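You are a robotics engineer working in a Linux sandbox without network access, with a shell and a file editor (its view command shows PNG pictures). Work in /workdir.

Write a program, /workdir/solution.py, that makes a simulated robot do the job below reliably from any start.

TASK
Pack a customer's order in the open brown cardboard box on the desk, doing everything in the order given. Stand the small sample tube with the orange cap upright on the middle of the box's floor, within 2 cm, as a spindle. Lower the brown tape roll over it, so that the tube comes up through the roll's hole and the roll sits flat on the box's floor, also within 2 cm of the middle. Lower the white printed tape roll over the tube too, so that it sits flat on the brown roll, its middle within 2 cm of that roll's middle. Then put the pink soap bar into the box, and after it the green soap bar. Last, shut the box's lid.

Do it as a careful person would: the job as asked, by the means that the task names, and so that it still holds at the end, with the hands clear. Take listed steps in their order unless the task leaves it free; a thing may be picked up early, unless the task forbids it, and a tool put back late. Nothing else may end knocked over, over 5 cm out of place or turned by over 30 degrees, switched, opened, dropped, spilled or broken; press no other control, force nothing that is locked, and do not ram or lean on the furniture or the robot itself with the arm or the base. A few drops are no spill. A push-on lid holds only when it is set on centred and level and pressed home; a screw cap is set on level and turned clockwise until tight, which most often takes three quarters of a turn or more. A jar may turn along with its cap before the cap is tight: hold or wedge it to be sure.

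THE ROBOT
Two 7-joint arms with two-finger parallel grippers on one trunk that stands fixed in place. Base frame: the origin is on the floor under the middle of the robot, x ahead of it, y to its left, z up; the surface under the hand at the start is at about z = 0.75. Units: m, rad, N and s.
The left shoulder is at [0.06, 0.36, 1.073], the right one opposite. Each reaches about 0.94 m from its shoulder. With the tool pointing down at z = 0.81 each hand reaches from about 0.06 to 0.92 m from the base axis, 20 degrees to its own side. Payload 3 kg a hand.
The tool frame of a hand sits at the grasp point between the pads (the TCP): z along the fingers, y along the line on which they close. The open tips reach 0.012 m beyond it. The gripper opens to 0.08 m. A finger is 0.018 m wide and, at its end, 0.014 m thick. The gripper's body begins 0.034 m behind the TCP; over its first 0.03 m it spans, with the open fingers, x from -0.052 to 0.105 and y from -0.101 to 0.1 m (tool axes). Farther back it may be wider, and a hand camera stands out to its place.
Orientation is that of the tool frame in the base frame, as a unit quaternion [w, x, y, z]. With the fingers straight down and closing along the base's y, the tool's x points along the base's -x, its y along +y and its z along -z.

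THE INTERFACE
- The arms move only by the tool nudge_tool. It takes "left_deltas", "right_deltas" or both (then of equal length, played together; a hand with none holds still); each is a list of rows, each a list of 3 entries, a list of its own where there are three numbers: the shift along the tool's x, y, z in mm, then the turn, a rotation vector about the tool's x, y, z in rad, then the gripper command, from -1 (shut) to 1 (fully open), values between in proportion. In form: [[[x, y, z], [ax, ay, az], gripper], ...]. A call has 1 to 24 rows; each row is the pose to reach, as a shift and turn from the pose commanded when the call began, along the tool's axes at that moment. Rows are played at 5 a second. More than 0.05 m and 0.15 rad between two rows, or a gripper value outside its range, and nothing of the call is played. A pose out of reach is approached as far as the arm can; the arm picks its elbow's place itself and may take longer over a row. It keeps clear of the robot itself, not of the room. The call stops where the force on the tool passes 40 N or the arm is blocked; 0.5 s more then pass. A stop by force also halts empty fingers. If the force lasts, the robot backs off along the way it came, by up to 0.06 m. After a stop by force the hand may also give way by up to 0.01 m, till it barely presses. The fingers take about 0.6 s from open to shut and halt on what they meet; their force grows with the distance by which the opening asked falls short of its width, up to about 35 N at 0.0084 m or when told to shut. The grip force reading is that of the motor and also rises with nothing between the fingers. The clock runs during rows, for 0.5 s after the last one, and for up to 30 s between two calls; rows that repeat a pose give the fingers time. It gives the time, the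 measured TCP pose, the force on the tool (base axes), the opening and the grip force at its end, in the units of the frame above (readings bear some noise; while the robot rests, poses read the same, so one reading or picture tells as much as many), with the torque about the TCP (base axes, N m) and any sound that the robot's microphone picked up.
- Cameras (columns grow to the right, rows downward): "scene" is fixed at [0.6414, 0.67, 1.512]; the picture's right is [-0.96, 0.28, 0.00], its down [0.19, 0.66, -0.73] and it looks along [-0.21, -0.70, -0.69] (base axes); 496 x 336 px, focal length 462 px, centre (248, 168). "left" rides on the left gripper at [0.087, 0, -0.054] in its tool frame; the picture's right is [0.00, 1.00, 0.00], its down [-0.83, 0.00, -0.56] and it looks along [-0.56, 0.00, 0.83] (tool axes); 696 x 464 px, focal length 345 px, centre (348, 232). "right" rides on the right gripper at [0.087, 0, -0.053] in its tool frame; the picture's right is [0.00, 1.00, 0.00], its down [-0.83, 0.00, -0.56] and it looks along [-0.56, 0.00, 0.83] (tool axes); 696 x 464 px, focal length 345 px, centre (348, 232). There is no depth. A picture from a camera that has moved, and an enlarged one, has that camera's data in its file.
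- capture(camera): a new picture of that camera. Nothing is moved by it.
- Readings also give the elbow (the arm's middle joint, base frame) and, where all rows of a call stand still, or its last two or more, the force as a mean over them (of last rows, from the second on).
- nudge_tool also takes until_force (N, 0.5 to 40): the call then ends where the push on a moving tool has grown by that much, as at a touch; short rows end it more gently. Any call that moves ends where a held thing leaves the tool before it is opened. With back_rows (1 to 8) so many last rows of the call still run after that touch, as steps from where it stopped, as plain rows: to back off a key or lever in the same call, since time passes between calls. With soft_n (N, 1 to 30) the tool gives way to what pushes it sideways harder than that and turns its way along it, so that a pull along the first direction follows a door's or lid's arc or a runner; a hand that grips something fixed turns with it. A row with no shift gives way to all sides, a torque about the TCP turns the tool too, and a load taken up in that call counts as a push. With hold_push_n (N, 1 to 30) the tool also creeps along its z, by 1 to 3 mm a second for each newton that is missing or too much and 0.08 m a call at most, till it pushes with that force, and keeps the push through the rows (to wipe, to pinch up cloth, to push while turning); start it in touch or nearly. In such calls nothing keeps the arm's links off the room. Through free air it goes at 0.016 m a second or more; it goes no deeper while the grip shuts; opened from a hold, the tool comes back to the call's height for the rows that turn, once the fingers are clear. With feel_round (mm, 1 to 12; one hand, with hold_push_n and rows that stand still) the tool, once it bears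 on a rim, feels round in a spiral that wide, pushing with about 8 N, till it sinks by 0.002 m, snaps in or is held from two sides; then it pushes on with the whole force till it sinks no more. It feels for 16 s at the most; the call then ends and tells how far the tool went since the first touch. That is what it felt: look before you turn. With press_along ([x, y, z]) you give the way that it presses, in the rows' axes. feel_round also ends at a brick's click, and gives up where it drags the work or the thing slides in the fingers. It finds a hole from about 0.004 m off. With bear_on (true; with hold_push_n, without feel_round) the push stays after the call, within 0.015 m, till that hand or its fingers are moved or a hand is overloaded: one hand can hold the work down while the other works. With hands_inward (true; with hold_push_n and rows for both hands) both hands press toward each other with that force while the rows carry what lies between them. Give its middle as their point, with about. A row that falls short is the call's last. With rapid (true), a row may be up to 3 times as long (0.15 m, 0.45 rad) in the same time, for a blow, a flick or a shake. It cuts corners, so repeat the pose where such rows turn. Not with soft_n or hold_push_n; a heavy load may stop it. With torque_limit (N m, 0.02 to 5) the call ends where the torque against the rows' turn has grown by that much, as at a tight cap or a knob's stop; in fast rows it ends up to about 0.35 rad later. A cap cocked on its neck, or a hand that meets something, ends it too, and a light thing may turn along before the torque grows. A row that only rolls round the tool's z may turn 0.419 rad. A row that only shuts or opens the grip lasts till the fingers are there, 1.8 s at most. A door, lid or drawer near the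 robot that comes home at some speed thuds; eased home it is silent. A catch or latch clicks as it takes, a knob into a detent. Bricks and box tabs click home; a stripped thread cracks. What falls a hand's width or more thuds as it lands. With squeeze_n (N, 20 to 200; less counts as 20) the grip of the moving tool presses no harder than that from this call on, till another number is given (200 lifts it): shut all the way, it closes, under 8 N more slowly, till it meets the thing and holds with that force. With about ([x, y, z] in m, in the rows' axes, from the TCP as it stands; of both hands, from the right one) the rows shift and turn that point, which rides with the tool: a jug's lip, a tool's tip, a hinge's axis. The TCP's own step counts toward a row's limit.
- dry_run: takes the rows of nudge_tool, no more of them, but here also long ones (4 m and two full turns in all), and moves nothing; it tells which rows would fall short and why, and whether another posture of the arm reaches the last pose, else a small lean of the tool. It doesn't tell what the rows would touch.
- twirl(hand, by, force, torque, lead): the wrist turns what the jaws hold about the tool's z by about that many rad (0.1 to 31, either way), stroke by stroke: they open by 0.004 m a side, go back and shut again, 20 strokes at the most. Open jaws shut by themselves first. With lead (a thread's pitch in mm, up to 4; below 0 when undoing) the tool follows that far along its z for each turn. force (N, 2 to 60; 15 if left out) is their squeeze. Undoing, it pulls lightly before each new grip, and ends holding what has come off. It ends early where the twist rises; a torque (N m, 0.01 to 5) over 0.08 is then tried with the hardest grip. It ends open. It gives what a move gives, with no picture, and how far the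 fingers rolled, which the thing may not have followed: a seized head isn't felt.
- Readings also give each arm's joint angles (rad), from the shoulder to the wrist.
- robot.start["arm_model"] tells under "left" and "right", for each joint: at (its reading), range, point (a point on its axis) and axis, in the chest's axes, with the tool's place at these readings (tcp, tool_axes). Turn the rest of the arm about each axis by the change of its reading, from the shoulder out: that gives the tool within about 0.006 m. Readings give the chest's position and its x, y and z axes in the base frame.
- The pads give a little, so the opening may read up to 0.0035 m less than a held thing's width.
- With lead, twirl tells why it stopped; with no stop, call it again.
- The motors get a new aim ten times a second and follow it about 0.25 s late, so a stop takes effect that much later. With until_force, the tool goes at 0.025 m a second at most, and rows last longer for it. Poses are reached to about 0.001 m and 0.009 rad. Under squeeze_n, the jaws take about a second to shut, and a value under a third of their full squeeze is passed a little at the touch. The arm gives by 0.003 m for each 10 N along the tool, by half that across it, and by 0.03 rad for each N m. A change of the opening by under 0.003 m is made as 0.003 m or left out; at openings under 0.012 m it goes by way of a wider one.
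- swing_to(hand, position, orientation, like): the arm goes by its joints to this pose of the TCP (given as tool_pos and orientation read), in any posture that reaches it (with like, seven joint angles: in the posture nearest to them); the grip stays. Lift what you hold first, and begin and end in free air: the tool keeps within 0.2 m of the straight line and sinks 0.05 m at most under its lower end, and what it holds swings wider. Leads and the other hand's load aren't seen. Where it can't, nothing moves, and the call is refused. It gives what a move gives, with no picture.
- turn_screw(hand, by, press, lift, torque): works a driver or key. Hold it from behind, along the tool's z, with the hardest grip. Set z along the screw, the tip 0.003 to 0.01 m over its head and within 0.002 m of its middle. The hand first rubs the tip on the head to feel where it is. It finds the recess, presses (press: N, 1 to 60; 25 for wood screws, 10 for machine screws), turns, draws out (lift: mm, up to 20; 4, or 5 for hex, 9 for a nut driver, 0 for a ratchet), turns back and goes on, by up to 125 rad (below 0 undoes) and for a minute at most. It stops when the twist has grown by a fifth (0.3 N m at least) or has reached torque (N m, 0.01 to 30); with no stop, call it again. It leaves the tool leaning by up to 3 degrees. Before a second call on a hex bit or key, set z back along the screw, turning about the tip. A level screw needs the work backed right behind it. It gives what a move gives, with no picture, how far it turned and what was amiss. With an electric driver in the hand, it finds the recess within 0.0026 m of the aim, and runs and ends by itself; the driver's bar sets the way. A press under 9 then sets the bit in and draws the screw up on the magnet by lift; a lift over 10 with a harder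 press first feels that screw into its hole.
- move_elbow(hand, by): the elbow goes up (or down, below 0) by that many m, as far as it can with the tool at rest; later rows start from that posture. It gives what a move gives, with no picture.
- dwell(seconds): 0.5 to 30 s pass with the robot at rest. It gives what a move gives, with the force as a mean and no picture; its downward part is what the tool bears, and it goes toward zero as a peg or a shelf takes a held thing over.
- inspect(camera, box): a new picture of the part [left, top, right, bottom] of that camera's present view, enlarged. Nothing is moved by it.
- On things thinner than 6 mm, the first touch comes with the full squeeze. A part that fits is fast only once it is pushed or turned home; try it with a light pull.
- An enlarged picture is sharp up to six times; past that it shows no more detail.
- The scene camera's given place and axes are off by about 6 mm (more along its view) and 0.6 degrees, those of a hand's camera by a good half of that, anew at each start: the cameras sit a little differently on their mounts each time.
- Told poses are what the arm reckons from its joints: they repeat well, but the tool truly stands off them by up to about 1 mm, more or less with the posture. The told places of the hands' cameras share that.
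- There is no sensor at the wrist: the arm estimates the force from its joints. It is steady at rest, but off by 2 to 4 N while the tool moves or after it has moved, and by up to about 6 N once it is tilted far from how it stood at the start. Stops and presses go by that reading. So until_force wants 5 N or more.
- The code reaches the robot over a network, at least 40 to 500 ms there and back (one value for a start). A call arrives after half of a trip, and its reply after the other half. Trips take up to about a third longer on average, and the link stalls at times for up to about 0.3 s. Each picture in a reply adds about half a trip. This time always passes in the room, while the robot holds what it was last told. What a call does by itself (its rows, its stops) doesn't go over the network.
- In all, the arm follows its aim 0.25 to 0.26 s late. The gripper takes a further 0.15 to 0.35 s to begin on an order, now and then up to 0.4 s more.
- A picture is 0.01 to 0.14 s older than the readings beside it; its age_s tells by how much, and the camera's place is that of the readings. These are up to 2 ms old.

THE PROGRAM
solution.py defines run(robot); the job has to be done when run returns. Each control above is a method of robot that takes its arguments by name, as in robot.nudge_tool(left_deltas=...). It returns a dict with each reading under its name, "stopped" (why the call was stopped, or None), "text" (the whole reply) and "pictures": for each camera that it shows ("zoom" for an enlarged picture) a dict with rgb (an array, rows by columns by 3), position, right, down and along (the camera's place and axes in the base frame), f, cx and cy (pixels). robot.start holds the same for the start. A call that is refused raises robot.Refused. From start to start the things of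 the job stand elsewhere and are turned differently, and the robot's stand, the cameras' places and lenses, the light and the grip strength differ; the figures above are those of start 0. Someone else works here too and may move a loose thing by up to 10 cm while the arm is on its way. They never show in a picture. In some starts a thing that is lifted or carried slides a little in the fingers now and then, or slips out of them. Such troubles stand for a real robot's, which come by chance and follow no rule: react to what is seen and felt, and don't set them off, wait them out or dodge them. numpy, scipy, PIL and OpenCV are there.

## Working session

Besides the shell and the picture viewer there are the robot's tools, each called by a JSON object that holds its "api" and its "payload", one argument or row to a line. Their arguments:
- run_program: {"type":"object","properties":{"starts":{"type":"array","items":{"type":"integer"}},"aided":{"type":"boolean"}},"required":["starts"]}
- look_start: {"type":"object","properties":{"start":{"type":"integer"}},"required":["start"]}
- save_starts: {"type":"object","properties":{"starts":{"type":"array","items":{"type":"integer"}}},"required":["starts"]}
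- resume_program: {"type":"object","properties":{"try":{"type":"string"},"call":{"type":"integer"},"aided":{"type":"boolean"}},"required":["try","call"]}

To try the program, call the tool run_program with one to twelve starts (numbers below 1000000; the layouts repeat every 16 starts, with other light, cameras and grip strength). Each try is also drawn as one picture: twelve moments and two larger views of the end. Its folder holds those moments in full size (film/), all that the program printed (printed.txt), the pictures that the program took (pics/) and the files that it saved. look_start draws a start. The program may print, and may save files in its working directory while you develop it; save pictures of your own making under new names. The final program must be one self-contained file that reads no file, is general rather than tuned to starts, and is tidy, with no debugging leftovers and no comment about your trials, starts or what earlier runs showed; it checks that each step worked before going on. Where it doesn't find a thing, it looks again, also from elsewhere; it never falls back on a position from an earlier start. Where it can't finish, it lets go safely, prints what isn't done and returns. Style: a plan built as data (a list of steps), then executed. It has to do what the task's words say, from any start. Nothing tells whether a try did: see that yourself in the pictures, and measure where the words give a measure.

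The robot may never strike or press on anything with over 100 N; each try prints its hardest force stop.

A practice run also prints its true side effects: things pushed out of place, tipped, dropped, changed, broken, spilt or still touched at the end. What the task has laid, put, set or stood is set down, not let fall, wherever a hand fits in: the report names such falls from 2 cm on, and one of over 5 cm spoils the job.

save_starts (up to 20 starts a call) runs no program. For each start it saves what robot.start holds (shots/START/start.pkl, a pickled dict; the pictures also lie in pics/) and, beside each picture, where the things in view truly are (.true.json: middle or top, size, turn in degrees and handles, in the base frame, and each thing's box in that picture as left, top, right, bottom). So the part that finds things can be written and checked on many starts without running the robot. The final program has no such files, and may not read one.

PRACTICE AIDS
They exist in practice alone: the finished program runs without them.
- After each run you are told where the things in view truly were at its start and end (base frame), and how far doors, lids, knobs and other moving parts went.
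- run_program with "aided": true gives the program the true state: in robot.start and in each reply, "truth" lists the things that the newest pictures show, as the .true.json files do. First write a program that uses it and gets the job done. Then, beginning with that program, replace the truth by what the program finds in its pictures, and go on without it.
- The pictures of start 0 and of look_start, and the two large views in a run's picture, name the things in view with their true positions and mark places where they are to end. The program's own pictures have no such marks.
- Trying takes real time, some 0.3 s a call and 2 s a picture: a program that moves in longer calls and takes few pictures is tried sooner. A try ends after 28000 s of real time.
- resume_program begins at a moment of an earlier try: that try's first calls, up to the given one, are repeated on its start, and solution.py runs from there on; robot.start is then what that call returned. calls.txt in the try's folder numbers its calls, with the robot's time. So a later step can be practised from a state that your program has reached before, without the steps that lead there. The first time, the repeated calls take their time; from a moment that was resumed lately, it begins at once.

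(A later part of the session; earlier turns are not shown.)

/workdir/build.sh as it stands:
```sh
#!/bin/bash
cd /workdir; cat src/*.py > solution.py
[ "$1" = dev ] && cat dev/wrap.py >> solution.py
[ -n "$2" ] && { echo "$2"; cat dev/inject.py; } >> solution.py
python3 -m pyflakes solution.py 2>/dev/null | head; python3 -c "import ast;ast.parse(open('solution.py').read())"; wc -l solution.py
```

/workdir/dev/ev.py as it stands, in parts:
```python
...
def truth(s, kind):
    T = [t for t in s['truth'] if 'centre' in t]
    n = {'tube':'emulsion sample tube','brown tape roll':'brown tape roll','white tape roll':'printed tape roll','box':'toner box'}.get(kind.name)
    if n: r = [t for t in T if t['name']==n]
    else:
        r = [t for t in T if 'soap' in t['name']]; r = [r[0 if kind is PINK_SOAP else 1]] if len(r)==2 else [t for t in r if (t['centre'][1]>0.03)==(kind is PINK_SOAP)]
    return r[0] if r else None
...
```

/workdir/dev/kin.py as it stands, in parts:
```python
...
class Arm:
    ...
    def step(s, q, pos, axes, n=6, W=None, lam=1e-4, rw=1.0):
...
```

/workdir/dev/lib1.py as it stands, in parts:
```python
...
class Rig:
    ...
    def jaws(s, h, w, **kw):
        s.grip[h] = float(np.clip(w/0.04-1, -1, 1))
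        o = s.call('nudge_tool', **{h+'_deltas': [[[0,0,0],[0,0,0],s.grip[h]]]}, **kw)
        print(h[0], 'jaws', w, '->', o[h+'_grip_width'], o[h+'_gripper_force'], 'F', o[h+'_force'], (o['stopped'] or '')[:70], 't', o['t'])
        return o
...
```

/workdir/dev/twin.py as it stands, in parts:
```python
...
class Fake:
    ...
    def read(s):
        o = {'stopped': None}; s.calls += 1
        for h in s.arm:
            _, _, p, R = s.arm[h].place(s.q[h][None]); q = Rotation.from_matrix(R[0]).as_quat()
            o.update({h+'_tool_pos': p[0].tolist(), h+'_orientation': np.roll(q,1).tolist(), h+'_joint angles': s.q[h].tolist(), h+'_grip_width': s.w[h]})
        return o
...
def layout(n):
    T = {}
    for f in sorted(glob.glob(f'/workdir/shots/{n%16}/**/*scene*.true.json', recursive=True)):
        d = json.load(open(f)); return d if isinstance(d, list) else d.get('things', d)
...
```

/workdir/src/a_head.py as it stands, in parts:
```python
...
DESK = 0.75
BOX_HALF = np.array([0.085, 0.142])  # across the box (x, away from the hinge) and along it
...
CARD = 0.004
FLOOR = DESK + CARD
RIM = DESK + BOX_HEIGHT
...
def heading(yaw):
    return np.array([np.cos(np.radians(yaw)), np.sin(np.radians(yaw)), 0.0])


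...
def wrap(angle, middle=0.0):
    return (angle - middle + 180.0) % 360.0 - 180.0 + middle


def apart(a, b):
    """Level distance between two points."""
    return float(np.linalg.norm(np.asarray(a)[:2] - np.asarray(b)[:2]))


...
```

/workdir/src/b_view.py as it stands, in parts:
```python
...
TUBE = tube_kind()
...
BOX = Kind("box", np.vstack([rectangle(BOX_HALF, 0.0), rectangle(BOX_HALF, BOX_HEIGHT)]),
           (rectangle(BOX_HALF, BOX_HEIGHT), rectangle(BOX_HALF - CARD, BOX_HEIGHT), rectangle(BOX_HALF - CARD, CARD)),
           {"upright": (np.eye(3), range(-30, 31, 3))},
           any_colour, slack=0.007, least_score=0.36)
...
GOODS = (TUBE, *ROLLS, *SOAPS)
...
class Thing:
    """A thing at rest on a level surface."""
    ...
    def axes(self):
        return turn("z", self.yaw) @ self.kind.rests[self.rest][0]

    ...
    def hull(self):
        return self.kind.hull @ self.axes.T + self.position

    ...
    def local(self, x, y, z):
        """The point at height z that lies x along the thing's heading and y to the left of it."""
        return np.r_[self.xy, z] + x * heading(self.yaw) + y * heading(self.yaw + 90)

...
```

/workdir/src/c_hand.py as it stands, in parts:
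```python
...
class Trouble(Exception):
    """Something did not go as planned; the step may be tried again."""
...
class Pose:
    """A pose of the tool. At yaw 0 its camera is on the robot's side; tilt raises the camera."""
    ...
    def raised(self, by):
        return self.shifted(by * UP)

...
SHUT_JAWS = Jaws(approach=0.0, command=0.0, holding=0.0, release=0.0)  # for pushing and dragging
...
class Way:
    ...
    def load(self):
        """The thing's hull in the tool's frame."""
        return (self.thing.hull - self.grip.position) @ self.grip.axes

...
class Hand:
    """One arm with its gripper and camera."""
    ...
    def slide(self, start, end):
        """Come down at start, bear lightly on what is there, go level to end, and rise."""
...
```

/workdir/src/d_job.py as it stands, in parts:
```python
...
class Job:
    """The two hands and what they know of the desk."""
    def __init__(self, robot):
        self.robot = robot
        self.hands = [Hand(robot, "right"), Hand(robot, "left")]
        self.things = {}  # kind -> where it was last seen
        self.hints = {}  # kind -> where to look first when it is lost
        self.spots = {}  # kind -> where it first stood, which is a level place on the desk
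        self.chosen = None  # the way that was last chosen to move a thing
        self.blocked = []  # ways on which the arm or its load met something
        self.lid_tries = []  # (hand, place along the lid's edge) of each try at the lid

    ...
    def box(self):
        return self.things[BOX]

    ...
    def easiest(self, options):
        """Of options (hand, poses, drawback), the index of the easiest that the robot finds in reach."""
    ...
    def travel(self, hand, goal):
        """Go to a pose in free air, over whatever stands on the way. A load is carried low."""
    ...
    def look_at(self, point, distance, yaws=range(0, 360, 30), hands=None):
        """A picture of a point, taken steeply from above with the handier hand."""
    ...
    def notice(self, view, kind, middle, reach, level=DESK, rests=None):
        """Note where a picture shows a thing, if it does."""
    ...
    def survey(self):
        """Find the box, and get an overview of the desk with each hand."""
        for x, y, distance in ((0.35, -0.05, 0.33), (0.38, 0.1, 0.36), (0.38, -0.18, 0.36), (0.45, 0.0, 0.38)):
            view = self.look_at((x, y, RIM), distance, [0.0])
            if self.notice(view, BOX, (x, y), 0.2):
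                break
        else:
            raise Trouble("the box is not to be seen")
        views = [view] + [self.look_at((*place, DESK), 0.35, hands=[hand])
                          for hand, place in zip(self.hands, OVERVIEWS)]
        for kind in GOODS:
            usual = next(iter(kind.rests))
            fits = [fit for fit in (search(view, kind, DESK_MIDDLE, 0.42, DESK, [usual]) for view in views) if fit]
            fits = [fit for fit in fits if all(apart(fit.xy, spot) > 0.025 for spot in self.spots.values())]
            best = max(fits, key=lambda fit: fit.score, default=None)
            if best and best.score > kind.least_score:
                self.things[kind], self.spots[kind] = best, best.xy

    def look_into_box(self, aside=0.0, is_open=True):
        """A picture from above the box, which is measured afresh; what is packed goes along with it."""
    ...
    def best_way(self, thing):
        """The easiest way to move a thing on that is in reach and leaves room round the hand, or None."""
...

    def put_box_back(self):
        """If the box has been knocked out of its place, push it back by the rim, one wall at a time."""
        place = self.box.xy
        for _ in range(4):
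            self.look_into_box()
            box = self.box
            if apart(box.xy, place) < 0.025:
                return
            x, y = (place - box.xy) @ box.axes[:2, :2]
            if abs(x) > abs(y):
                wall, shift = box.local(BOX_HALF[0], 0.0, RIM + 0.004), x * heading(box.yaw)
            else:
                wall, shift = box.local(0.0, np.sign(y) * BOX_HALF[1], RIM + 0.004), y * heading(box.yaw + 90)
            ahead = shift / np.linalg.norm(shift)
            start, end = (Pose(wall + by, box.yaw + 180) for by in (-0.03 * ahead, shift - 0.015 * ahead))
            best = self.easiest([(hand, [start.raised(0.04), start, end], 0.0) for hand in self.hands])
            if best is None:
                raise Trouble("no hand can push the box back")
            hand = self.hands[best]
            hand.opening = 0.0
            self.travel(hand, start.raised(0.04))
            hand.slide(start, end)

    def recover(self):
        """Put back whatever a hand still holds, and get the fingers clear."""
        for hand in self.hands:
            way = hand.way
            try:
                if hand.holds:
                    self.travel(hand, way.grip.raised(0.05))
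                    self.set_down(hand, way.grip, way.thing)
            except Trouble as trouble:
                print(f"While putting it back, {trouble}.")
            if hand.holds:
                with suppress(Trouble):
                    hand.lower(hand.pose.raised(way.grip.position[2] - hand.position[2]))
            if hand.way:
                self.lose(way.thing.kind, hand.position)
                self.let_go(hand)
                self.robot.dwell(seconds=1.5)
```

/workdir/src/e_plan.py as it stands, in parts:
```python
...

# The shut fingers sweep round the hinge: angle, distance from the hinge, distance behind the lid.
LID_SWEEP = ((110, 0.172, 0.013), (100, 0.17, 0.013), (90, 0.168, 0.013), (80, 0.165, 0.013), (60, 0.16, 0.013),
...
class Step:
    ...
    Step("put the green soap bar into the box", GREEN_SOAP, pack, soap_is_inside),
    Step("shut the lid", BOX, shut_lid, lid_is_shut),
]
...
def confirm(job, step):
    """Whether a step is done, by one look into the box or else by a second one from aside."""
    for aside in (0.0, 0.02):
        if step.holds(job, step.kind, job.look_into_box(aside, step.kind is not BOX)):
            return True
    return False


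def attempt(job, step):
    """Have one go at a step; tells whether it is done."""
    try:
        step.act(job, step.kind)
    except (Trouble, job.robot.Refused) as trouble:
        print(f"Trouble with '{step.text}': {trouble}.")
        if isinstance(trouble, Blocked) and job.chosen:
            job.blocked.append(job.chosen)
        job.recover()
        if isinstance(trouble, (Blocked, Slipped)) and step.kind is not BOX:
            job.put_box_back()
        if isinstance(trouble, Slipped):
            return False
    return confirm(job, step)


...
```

```bash
cd /workdir && cat > dev/inbox.py <<'E'
import sys; args=sys.argv[1:]; sys.argv=sys.argv[:1]
exec(open('/workdir/dev/twin.py').read())
import collections
cnt=collections.Counter()
for n in range(int(args[0]), int(args[1])):
    r=Fake(n); rng=np.random.default_rng(n); st={'truth':layout(n)}; W=r.world={}; r.lid=False
    for k in (BOX,*GOODS):
        t=truth(st,k); W[k]=Thing(k,next(iter(k.rests)),np.array(t['centre'][:2]),t['yaw']-(90 if k is BOX else 0),DESK,0.9)
    job=r.job=Job(r); job.spots={k:W[k].xy for k in GOODS}; box=W[BOX]; kind=TUBE
    for _ in range(1000):
        rest=rng.choice(['lying','lying','upright'])
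        t=Thing(kind,rest,box.local(rng.uniform(-.08,.08),rng.uniform(-.13,.13),0)[:2],rng.uniform(0,360),FLOOR)
        if (np.abs((t.hull[:,:2]-box.xy)@box.axes[:2,:2])<BOX_HALF-CARD).all(): break
    W[kind]=t; job.things=dict(W); Hand.look=lambda s: None
    for h in job.hands: job.travel(h,h.home)
    job.look_at((*t.xy,DESK),0.3); t0=time.process_time(); seq=[]; at=(t.middle-box.xy)@box.axes[:2,:2]; yaw=(t.yaw-box.yaw)%180
    for i in range(5):
        w=job.best_way(t)
        if w is None: seq.append('NONE'); break
        fam='drag' if w.jaws is SHUT_JAWS else 'box' if w.result.level>DESK else 'stand' if w.result.rest!=t.rest else 'shift'
        seq.append(f"{fam}:{w.hand.name[0]}{wrap(w.grip.yaw-box.yaw):.0f}/{w.grip.tilt:.0f}"+(f"({w.jaws.holding})" if fam=='shift' else ''))
        if fam!='drag': break
        t=job.things[kind]=W[kind]=w.result
    cnt[rest,seq[-1].split(':')[0]]+=1
    print(n,rest,np.round(at*1000),'yaw %.0f'%yaw,seq,flush=True)
print(cnt)
E
export OMP_NUM_THREADS=1 OPENBLAS_NUM_THREADS=1; (timeout 500 python3 dev/inbox.py 0 20 > /tmp/i0.txt 2>&1 & timeout 500 python3 dev/inbox.py 20 40 > /tmp/i1.txt 2>&1; wait); cat /tmp/i0.txt /tmp/i1.txt
```

```text
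0 upright [ -37. -119.] yaw 4 ['NONE']
1 lying [-45.  10.] yaw 116 ['NONE']
2 upright [-32.  82.] yaw 31 ['NONE']
3 upright [-42.  78.] yaw 30 ['NONE']
4 upright [ 17. -32.] yaw 106 ['shift:l0/0(0.029)']
5 upright [49.  4.] yaw 100 ['box:l-180/15']
6 lying [ -2. -58.] yaw 133 ['NONE']
7 upright [64. 72.] yaw 83 ['NONE']
8 upright [-12. -63.] yaw 31 ['NONE']
9 lying [-42.  59.] yaw 103 ['NONE']
10 upright [-47.  85.] yaw 52 ['NONE']
11 lying [-33.  22.] yaw 8 ['NONE']
12 lying [ -7. -41.] yaw 59 ['NONE']
13 upright [57. 81.] yaw 92 ['NONE']
14 lying [-43.  79.] yaw 128 ['NONE']
15 upright [ 51. -40.] yaw 14 ['NONE']
16 upright [ 31. -90.] yaw 67 ['NONE']
17 upright [-54.  15.] yaw 131 ['shift:r0/45(0.029)']
18 upright [ 35. -57.] yaw 28 ['NONE']
19 lying [ 37. -71.] yaw 22 ['NONE']
Counter({(np.str_('upright'), 'NONE'): 10, (np.str_('lying'), 'NONE'): 7, (np.str_('upright'), 'shift'): 2, (np.str_('upright'), 'box'): 1})
20 upright [ -6. -98.] yaw 5 ['NONE']
21 lying [-12.  38.] yaw 29 ['NONE']
22 upright [ -48. -107.] yaw 53 ['NONE']
23 upright [25. 92.] yaw 75 ['NONE']
24 lying [18. 20.] yaw 0 ['NONE']
25 lying [-3. 57.] yaw 107 ['NONE']
26 upright [ -42. -112.] yaw 75 ['NONE']
27 upright [-33. 115.] yaw 143 ['NONE']
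28 lying [29. 64.] yaw 10 ['NONE']
29 upright [1. 5.] yaw 93 ['box:l-15/15']
30 lying [ 17. -89.] yaw 31 ['NONE']
31 lying [-37.  38.] yaw 168 ['NONE']
32 upright [ 12. -32.] yaw 114 ['box:l-150/15']
33 upright [ 11. 106.] yaw 90 ['NONE']
34 lying [-26.  99.] yaw 135 ['NONE']
35 lying [ 27. -74.] yaw 64 ['NONE']
36 lying [10. 82.] yaw 142 ['NONE']
37 lying [ 37. -81.] yaw 70 ['NONE']
38 lying [-17.  81.] yaw 46 ['NONE']
39 upright [  6. -95.] yaw 112 ['NONE']
Counter({(np.str_('lying'), 'NONE'): 11, (np.str_('upright'), 'NONE'): 7, (np.str_('upright'), 'box'): 2})
```

```bash
cd /workdir && sed -n 14,46p runs/020_start106/calls.txt | tr '\n' ';'; ls runs/020_start106/pics | grep png | head -14 | tr '\n' ' '; ls runs/020_start106/film; python3 - <<'E'
import cv2, numpy as np, glob, json
fs=sorted(glob.glob('/workdir/runs/020_start106/pics/*.png'))[6:12]
ims=[]
for f in fs:
    im=cv2.resize(cv2.imread(f),None,fx=0.66,fy=0.66,interpolation=cv2.INTER_AREA); cv2.putText(im,f.split('/')[-1],(5,20),0,0.6,(0,0,255),2); ims.append(im); print(f[-14:],json.load(open(f[:-3]+'json'))['position'])
cv2.imwrite('/tmp/z.png', np.vstack([np.hstack(ims[:3]),np.hstack(ims[3:])]))
E
```

```text
14 32.3 s capture;15 34.8 s dry_run;16 39.3 s nudge_tool;17 40.8 s nudge_tool;18 43.2 s nudge_tool;19 44.1 s nudge_tool;20 45.5 s nudge_tool;21 49.9 s nudge_tool;22 51.3 s nudge_tool;23 52.5 s nudge_tool;24 53.8 s nudge_tool;25 56.1 s dwell;26 56.4 s dry_run;27 58.0 s nudge_tool;28 58.2 s capture;29 65.4 s dry_run;30 66.9 s nudge_tool;31 67.2 s capture;32 69.1 s dry_run;33 70.8 s nudge_tool;34 71.1 s capture;35 75.9 s dry_run;36 80.2 s nudge_tool;37 80.5 s capture;38 81.7 s dry_run;39 85.3 s nudge_tool;40 87.0 s nudge_tool;41 88.5 s nudge_tool;42 89.4 s nudge_tool;43 90.8 s nudge_tool;44 94.3 s nudge_tool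;45 94.6 s capture;46 96.6 s nudge_tool;000_left.png 000_right.png 000_scene.png 005_right.png 009_right.png 014_left.png 018_left.png 036_left.png 040_left.png 044_left.png 048_left.png 059_left.png 061_left.png 072_left.png 00_0s.png
01_20s.png
02_50s.png
03_71s.png
04_87s.png
05_118s.png
06_145s.png
07_181s.png
08_216s.png
09_256s.png
10_321s.png
11_364s.png
s/018_left.png [0.4992, 0.101, 0.9708]
s/036_left.png [0.255, -0.0983, 1.0482]
s/040_left.png [0.2745, -0.0968, 1.1112]
s/044_left.png [0.2742, -0.032, 1.1118]
s/048_left.png [0.524, -0.1281, 0.9509]
s/059_left.png [0.3039, -0.0284, 1.0489]
```

View /tmp/z.png

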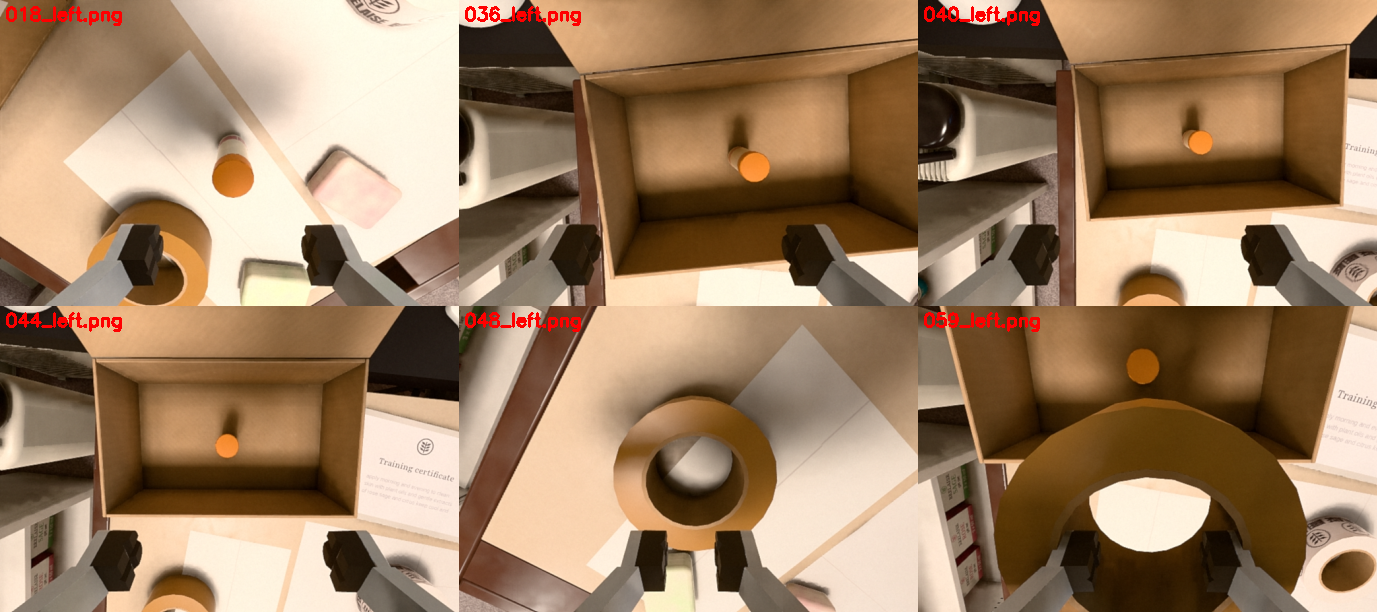

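```bash
cd /workdir && python3 - <<'E'
p='src/d_job.py'; s=open(p).read()
a=s.index("    def put_box_back(self):"); b=s.index("    def recover(self):")
s=s[:a]+s[b:]
s=s.replace("        self.chosen = None  # the way","        self.box_place = None  # where the box first stood\n        self.chosen = None  # the way")
s=s.replace("            if self.notice(view, BOX, (x, y), 0.2):\n","            if self.notice(view, BOX, (x, y), 0.2):\n                self.box_place = self.box.xy\n")
open(p,'w').write(s)
p='src/e_plan.py'; s=open(p).read()
s=s.replace('''# The shut fingers sweep round''','''def box_is_in_place(job, kind, view=None):
    return apart(job.box.xy, job.box_place) < 0.035


def put_box_back(job, kind):
    """If the box has been shifted, push it toward its place by the rim, square to one wall."""
    if box_is_in_place(job, kind):
        return
    box = job.box
    x, y = (job.box_place - box.xy) @ box.axes[:2, :2]
    if abs(x) > abs(y):
        wall, shift = box.local(BOX_HALF[0], 0.0, RIM + 0.004), x * heading(box.yaw)
    else:
        wall, shift = box.local(0.0, np.sign(y) * BOX_HALF[1], RIM + 0.004), y * heading(box.yaw + 90)
    ahead = shift / np.linalg.norm(shift)
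    start, end = (Pose(wall + by, box.yaw + 180) for by in (-0.03 * ahead, shift - 0.015 * ahead))
    best = job.easiest([(hand, [start.raised(0.04), start, end], 0.0) for hand in job.hands])
    if best is None:
        raise Trouble("no hand can push the box back")
    hand = job.hands[best]
    hand.opening = 0.0
    job.travel(hand, start.raised(0.04))
    hand.slide(start, end)


# The shut fingers sweep round''')
s=s.replace('''    Step("shut the lid", BOX''','''    Step("see that the box stands in its place", BOX, put_box_back, box_is_in_place),
    Step("shut the lid", BOX''')
s=s.replace('''        if isinstance(trouble, (Blocked, Slipped)) and step.kind is not BOX:
            job.put_box_back()
        if isinstance(trouble, Slipped):
            return False
''','''        if isinstance(trouble, Slipped):
            job.look_into_box()
            return False
''')
s=s.replace("job.look_into_box(aside, step.kind is not BOX)","job.look_into_box(aside, is_open=step.act is not shut_lid)")
open(p,'w').write(s)
E
sed -n '/^def confirm/,$p' src/e_plan.py; awk 'length>120{print FILENAME": "FNR}' src/*.py
```

```text
def confirm(job, step):
    """Whether a step is done, by one look into the box or else by a second one from aside."""
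    for aside in (0.0, 0.02):
        if step.holds(job, step.kind, job.look_into_box(aside, is_open=step.act is not shut_lid)):
            return True
    return False


def attempt(job, step):
    """Have one go at a step; tells whether it is done."""
    try:
        step.act(job, step.kind)
    except (Trouble, job.robot.Refused) as trouble:
        print(f"Trouble with '{step.text}': {trouble}.")
        if isinstance(trouble, Blocked) and job.chosen:
            job.blocked.append(job.chosen)
        job.recover()
        if isinstance(trouble, Slipped):
            job.look_into_box()
            return False
    return confirm(job, step)


def execute(job, plan):
    """Carry out the steps in their order; tells how many of them are done."""
    done, attempts = 0, [0] * len(plan)
    while done < len(plan) and attempts[done] < ATTEMPTS:
        step = plan[done]
        attempts[done] += 1
        try:
            if attempt(job, step):
                print(f"Done: {step.text}.")
                done += 1
            elif done and plan[done - 1].kind is TUBE and not confirm(job, plan[done - 1]):
                done -= 1
        except (Trouble, job.robot.Refused) as trouble:
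            print(f"Trouble after '{step.text}': {trouble}.")
    return done


def run(robot):
    job, done = Job(robot), 0
    try:
        job.survey()
        done = execute(job, PLAN)
        job.recover()
        for hand in job.hands:
            job.travel(hand, hand.home)
    except (Trouble, robot.Refused) as trouble:
        print(f"Stopping: {trouble}.")
    for step in PLAN[done:]:
        print(f"Not done: {step.text}.")
```

```bash
cd /workdir && ./build.sh dev && cat >> solution.py <<'E'
_survey = Job.survey
def _survey2(self):
    _survey(self); self.box_place = self.box_place + ((0.04, 0.05) if self.box.xy[0] < 0.3 else (-0.045, 0.04))
Job.survey = _survey2
E
```

```text
1453 solution.py
```

{"api": "run_program", "payload": {
  "starts": [12,4],
  "aided": true
}}

```text
start 12: the program ran to its end; ended at 575 s after 281 calls; force stops 0; side effects: toner box was pushed out of place; picture: runs/032_start12/film.png
truly, at the start (base frame, m): emulsion sample tube middle [0.507, 0.07, 0.788], turned 86.0 degrees; toner box top [0.288, -0.098, 0.754], turned 92.0 degrees; brown tape roll middle [0.577, -0.088, 0.774], turned -54.0 degrees; printed tape roll middle [0.507, 0.193, 0.774], turned -157.0 degrees; unstamped soap bar middle [0.725, 0.078, 0.762], turned -30.0 degrees; toner box middle [0.288, -0.098, 0.806], turned 92.0 degrees; unstamped soap bar middle [0.75, -0.038, 0.762], turned 172.0 degrees; toner box lid middle [0.157, -0.102, 0.94], turned to 120.0 degrees (shut 0.0, open 130.0)
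truly, at the end (base frame, m): toner box middle [0.327, -0.047, 0.806], turned 93.0 degrees; toner box lid middle [0.331, -0.046, 0.865], turned to -0.0 degrees (shut 0.0, open 130.0); large white wrapping sheet middle [0.622, 0.455, 0.75], its own corners [[0.766, 0.07, 0.75], [0.836, 0.806, 0.75], [0.478, 0.841, 0.751], [0.407, 0.104, 0.75]], 100% lying open
truly, parts that move: toner box lid turns from 0 (shut) to 130 (open) degrees: 120 at the start, -0 to 120.1 on the way, -0 at the end
Trouble with 'put the pink soap bar into the box': the pink soap bar slipped out of the fingers.
Trouble with 'put the green soap bar into the box': the green soap bar slipped out of the fingers.
Trouble with 'put the green soap bar into the box': the green soap bar slipped out of the fingers.
END done=7 t=575 cpu=138

start 4: the program ran to its end; ended at 566 s after 257 calls; force stops 0; side effects: toner box was pushed out of place; picture: runs/032_start4/film.png
truly, at the start (base frame, m): emulsion sample tube middle [0.559, 0.042, 0.788], turned 135.0 degrees; brown tape roll middle [0.535, -0.092, 0.774], turned 72.0 degrees; printed tape roll middle [0.533, 0.176, 0.774], turned -78.0 degrees; unstamped soap bar middle [0.731, 0.146, 0.762], turned 168.0 degrees; toner box middle [0.349, -0.142, 0.806], turned 93.0 degrees; unstamped soap bar middle [0.712, -0.11, 0.762], turned 73.0 degrees; toner box lid middle [0.218, -0.148, 0.94], turned to 120.0 degrees (shut 0.0, open 130.0)
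truly, at the end (base frame, m): toner box middle [0.31, -0.1, 0.806], turned 92.0 degrees; toner box lid middle [0.314, -0.099, 0.865], turned to -0.0 degrees (shut 0.0, open 130.0); large white wrapping sheet middle [0.622, 0.455, 0.75], its own corners [[0.765, 0.069, 0.75], [0.837, 0.806, 0.75], [0.478, 0.84, 0.751], [0.407, 0.104, 0.75]], 100% lying open
truly, parts that move: toner box lid turns from 0 (shut) to 130 (open) degrees: 120 at the start, -0 to 120.1 on the way, -0 at the end; top desk pedestal drawer slides from 0 (shut) to 425 (open) mm: 0 at the start, 0 to 0 on the way, 0 at the end
Trouble with 'put the pink soap bar into the box': the pink soap bar slipped out of the fingers.
Trouble with 'put the pink soap bar into the box': the pink soap bar slipped out of the fingers.
END done=7 t=566 cpu=118
```

```bash
cd /workdir && for r in 12 4; do echo == $r; grep -B7 -A5 "slipped" runs/032_start$r/log.txt | grep -v "green lyi r=0.008\|r=0.070" | cut -c1-150; done
```

```text
== 12
  [203] way pink  left grip [ 0.545 -0.007  0.823] -149/0 -> [ 0.31  -0.196  0.827] 92/0 cpu 0.2
    v17 pink  upr r=0.008 s=0.86 [ 0.543 -0.008] yaw 31 err [-1.4 -0.9] z [0.75, 0.826] tilt 90
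    v17 pink  upr r=0.110 s=0.86 [ 0.543 -0.008] yaw 31 err [-1.4 -0.9] z [0.75, 0.826] tilt 90
  [212] way pink  left grip [ 0.543 -0.008  0.823] -149/0 -> [ 0.31  -0.196  0.827] 92/0 cpu 0.2
    [220] l [ 0.5423 -0.0079  0.8236] w=0.0516 F=[0.8, 1.8, 0.9]  
    [221] l [ 0.5423 -0.0079  0.8235] w=0.0516 F=[0.8, 1.8, 0.9]  
    [225] l [ 0.4106 -0.115   0.9511] w=0.0186 F=[0.3, 2.2, 1.0] stopped in row 12 (left hand): the held thing ['heard: thud']
Trouble with 'put the pink soap bar into the box': the pink soap bar slipped out of the fingers.
    [226] l [ 0.4101 -0.1149  0.9512] w=0.0626 F=[-1.5, 0.8, -0.3]  
    [232] move_elbow [0.145, 0.225, 0.841, 1.948, -0.201, 1.049, -2.723] [0.174, 0.2812, 1.3689] None
    v18 box upr r=0.130 s=0.60 [ 0.289 -0.098] yaw 2 err [0.9 0. ] z [0.75, 0.863] tilt 0
    [243] move_elbow [0.417, 0.171, 0.522, 1.995, 0.318, 1.286, 0.836] [0.157, 0.2718, 1.3721] None
--
  [322] way green left grip [ 0.726 -0.035  0.768] -9/-15 -> [0.619 0.139 0.814] 60/75 cpu 2.6
    v24 green lyi r=0.110 s=0.85 [ 0.751 -0.038] yaw -8 err [1.1 0. ] z [0.75, 0.774] tilt 0
  [331] way green left grip [ 0.725 -0.034  0.768] -8/-15 -> [0.619 0.139 0.814] 60/75 cpu 3.2
    [343] l [ 0.7249 -0.0346  0.7682] w=0.0521 F=[0.0, 0.8, 0.4]  
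    [344] l [ 0.7249 -0.0345  0.7681] w=0.0521 F=[0.0, 0.8, 0.4]  
    [346] l [ 0.7252 -0.0347  0.8181] w=0.0421 F=[0.5, 2.8, -0.7] stopped in row 3 (left hand): the held thing  
Trouble with 'put the green soap bar into the box': the green soap bar slipped out of the fingers.
    [347] l [ 0.7252 -0.0348  0.8183] w=0.0632 F=[0.5, 1.9, 1.2]  
    v25 box upr r=0.130 s=0.61 [ 0.289 -0.098] yaw 2 err [ 0.9 -0.3] z [0.75, 0.863] tilt 0
    v26 green lyi r=0.250 s=0.77 [ 0.745 -0.035] yaw 173 err [0.8 1.1] z [0.75, 0.774] tilt 0
  [361] way green left grip [ 0.719 -0.032  0.768] -7/-15 -> [ 0.58  -0.083  0.814] 60/75 cpu 4.8
--
  [396] way green left grip [ 0.577 -0.088  0.823] 60/0 -> [0.303 0.    0.827] -88/0 cpu 0.2
    v28 green upr r=0.008 s=0.79 [ 0.578 -0.087] yaw 60 err [0.8 0.8] z [0.75, 0.826] tilt 90
    v28 green upr r=0.110 s=0.74 [ 0.578 -0.087] yaw 60 err [0.8 0.8] z [0.75, 0.826] tilt 90
  [399] way green left grip [ 0.578 -0.087  0.823] 60/0 -> [0.303 0.    0.827] -88/0 cpu 0.2
    [407] l [ 0.5779 -0.0873  0.8231] w=0.0516 F=[0.1, 1.7, 1.7]  
    [408] l [ 0.5779 -0.0873  0.8231] w=0.0516 F=[0.1, 1.6, 1.7]  
    [409] l [ 0.578  -0.0874  0.8734] w=0.0273 F=[1.8, 1.3, 1.3] stopped in row 3 (left hand): the held thing  
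Trouble with 'put the green soap bar into the box': the green soap bar slipped out of the fingers.
    [411] l [ 0.578  -0.0876  0.8738] w=0.0629 F=[0.9, 1.0, -1.0]  
    v29 box upr r=0.130 s=0.56 [ 0.289 -0.098] yaw 2 err [ 0.6 -0.2] z [0.75, 0.863] tilt 0
    v30 green upr r=0.250 s=0.70 [ 0.574 -0.083] yaw 58 err [0.1 0.3] z [0.75, 0.826] tilt 90
  [424] way green left grip [ 0.574 -0.083  0.823] 58/0 -> [0.303 0.    0.827] -88/0 cpu 1.4
    v31 green upr r=0.008 s=0.75 [ 0.575 -0.083] yaw 59 err [0.9 0.4] z [0.75, 0.826] tilt 90
== 4
  [171] way pink  left grip [0.706 0.15  0.768] -11/-15 -> [0.562 0.047 0.814] 60/75 cpu 2.0
    v15 pink  lyi r=0.008 s=0.82 [0.731 0.145] yaw 168 err [ 0.3 -0.8] z [0.75, 0.774] tilt 0
    v15 pink  lyi r=0.110 s=0.82 [0.731 0.145] yaw 168 err [ 0.3 -0.8] z [0.75, 0.774] tilt 0
  [180] way pink  left grip [0.706 0.151 0.768] -12/-15 -> [0.562 0.047 0.814] 60/75 cpu 1.9
    [191] l [0.7059 0.1505 0.7687] w=0.0522 F=[-0.4, -1.2, 1.5]  
    [192] l [0.7058 0.1502 0.7688] w=0.0522 F=[-0.4, -1.2, 1.1]  
    [194] l [0.7057 0.1508 0.8178] w=0.0422 F=[0.1, -0.9, -0.2] stopped in row 3 (left hand): the held thing  
Trouble with 'put the pink soap bar into the box': the pink soap bar slipped out of the fingers.
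    [195] l [0.7061 0.1508 0.8182] w=0.0634 F=[-0.9, -0.4, 0.9]  
    v16 box upr r=0.130 s=0.60 [ 0.348 -0.143] yaw 2 err [-0.7 -1.1] z [0.75, 0.863] tilt 0
    v17 pink  lyi r=0.250 s=0.73 [0.73  0.144] yaw 167 err [ 1.1 -0.6] z [0.75, 0.774] tilt 0
  [211] way pink  left grip [0.705 0.15  0.768] -13/-15 -> [0.562 0.047 0.814] 60/75 cpu 5.7
    v18 pink  lyi r=0.008 s=0.79 [0.729 0.144] yaw 167 err [-0.  -0.7] z [0.75, 0.774] tilt 0
--
    v20 green lyi r=0.110 s=0.54 [ 0.712 -0.109] yaw 72 err [-0.2  0.9] z [0.75, 0.774] tilt 0
    v20 pink  upr r=0.008 s=0.88 [0.558 0.042] yaw 61 err [-0.8 -0.6] z [0.75, 0.826] tilt 90
    v20 pink  upr r=0.110 s=0.78 [0.558 0.042] yaw 61 err [-0.8 -0.6] z [0.75, 0.826] tilt 90
  [262] way pink  left grip [0.558 0.042 0.823] -119/0 -> [ 0.371 -0.24   0.827] 92/0 cpu 0.2
    [272] l [0.5579 0.0429 0.823 ] w=0.0518 F=[-0.2, -1.4, 1.0]  
    [273] l [0.5579 0.0428 0.8231] w=0.0518 F=[-0.3, -1.4, 1.0]  
    [278] l [ 0.463  -0.0994  0.9504] w=0.0 F=[0.2, -2.0, 0.3] stopped in row 13 (left hand): the held thing ['heard: thud']
Trouble with 'put the pink soap bar into the box': the pink soap bar slipped out of the fingers.
    [280] l [ 0.4629 -0.0995  0.9506] w=0.0634 F=[0.2, -1.9, 0.5]  
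    [286] move_elbow [0.232, 0.269, 0.668, 1.868, -0.19, 1.063, -2.41] [0.1911, 0.2761, 1.3601] None
    v21 box upr r=0.130 s=0.64 [ 0.349 -0.143] yaw 3 err [-0.1 -1. ] z [0.75, 0.863] tilt 0
    v22 pink  upr r=0.250 s=0.57 [ 0.471 -0.089] yaw -10 err [-0.2 -0.7] z [0.75, 0.826] tilt 90
```

View /workdir/runs/032_start12/film.png

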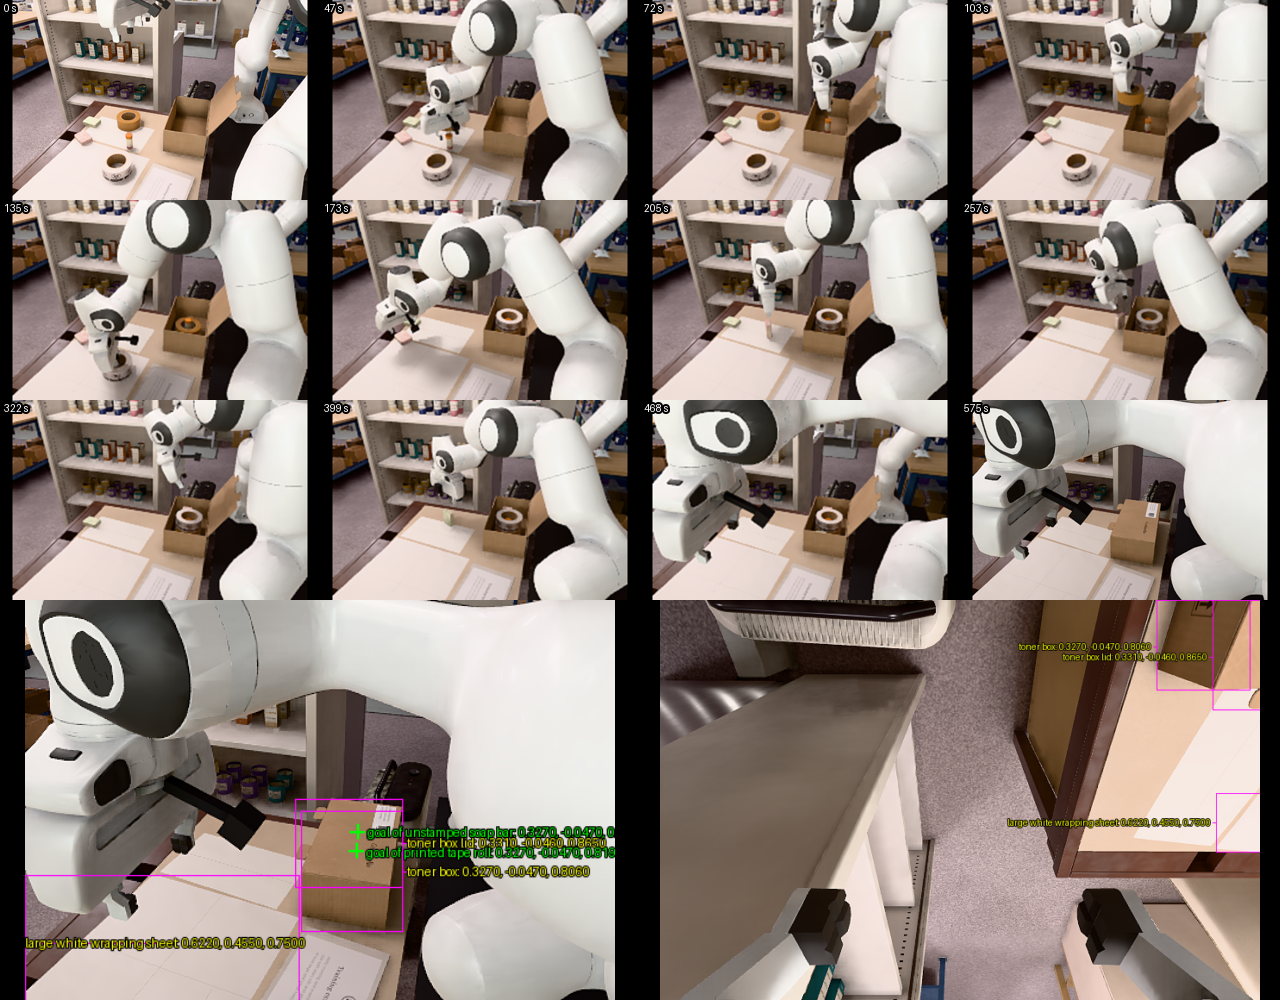

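```bash
cd /workdir && ./build.sh && python3 -m pyflakes solution.py 2>&1 | head; grep -n "open(\|pickle\|truth\|_LOG" solution.py; awk 'length>120{print FNR}' solution.py; cp solution.py dev/solution_033.py; mkdir -p dev/src_033 && cp src/*.py dev/src_033/; python3 - <<'E'
import ast,re
s=open('/workdir/solution.py').read(); t=ast.parse(s)
names=[n.name for n in ast.walk(t) if isinstance(n,(ast.FunctionDef,ast.ClassDef))]+[x.id for n in t.body if isinstance(n,ast.Assign) for x in ast.walk(n.targets[0]) if isinstance(x,ast.Name)]+[a.asname or a.name for n in t.body if isinstance(n,(ast.Import,ast.ImportFrom)) for a in n.names]
print('unused:',[n for n in set(names) if len(re.findall(r'\b'+n+r'\b',s))<2])
E
grep -n -B3 "the workplace" solution.py
```

```text
1393 solution.py
python3.13: No module named pyflakes
unused: ['run']
790-        return np.minimum(self.tree.query(points, distance_upper_bound=2 * LINK_RADIUS)[0], points[..., 2] - DESK)
791-
792-
793:# ---------------------------------------------------------------- the workplace
```

```bash
cd /workdir && ls && wc -l solution.py && cmp solution.py dev/solution_033.py && echo same
```

```text
build.sh
dev
pics
runs
shots
solution.py
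src
start0
1393 solution.py
same
```

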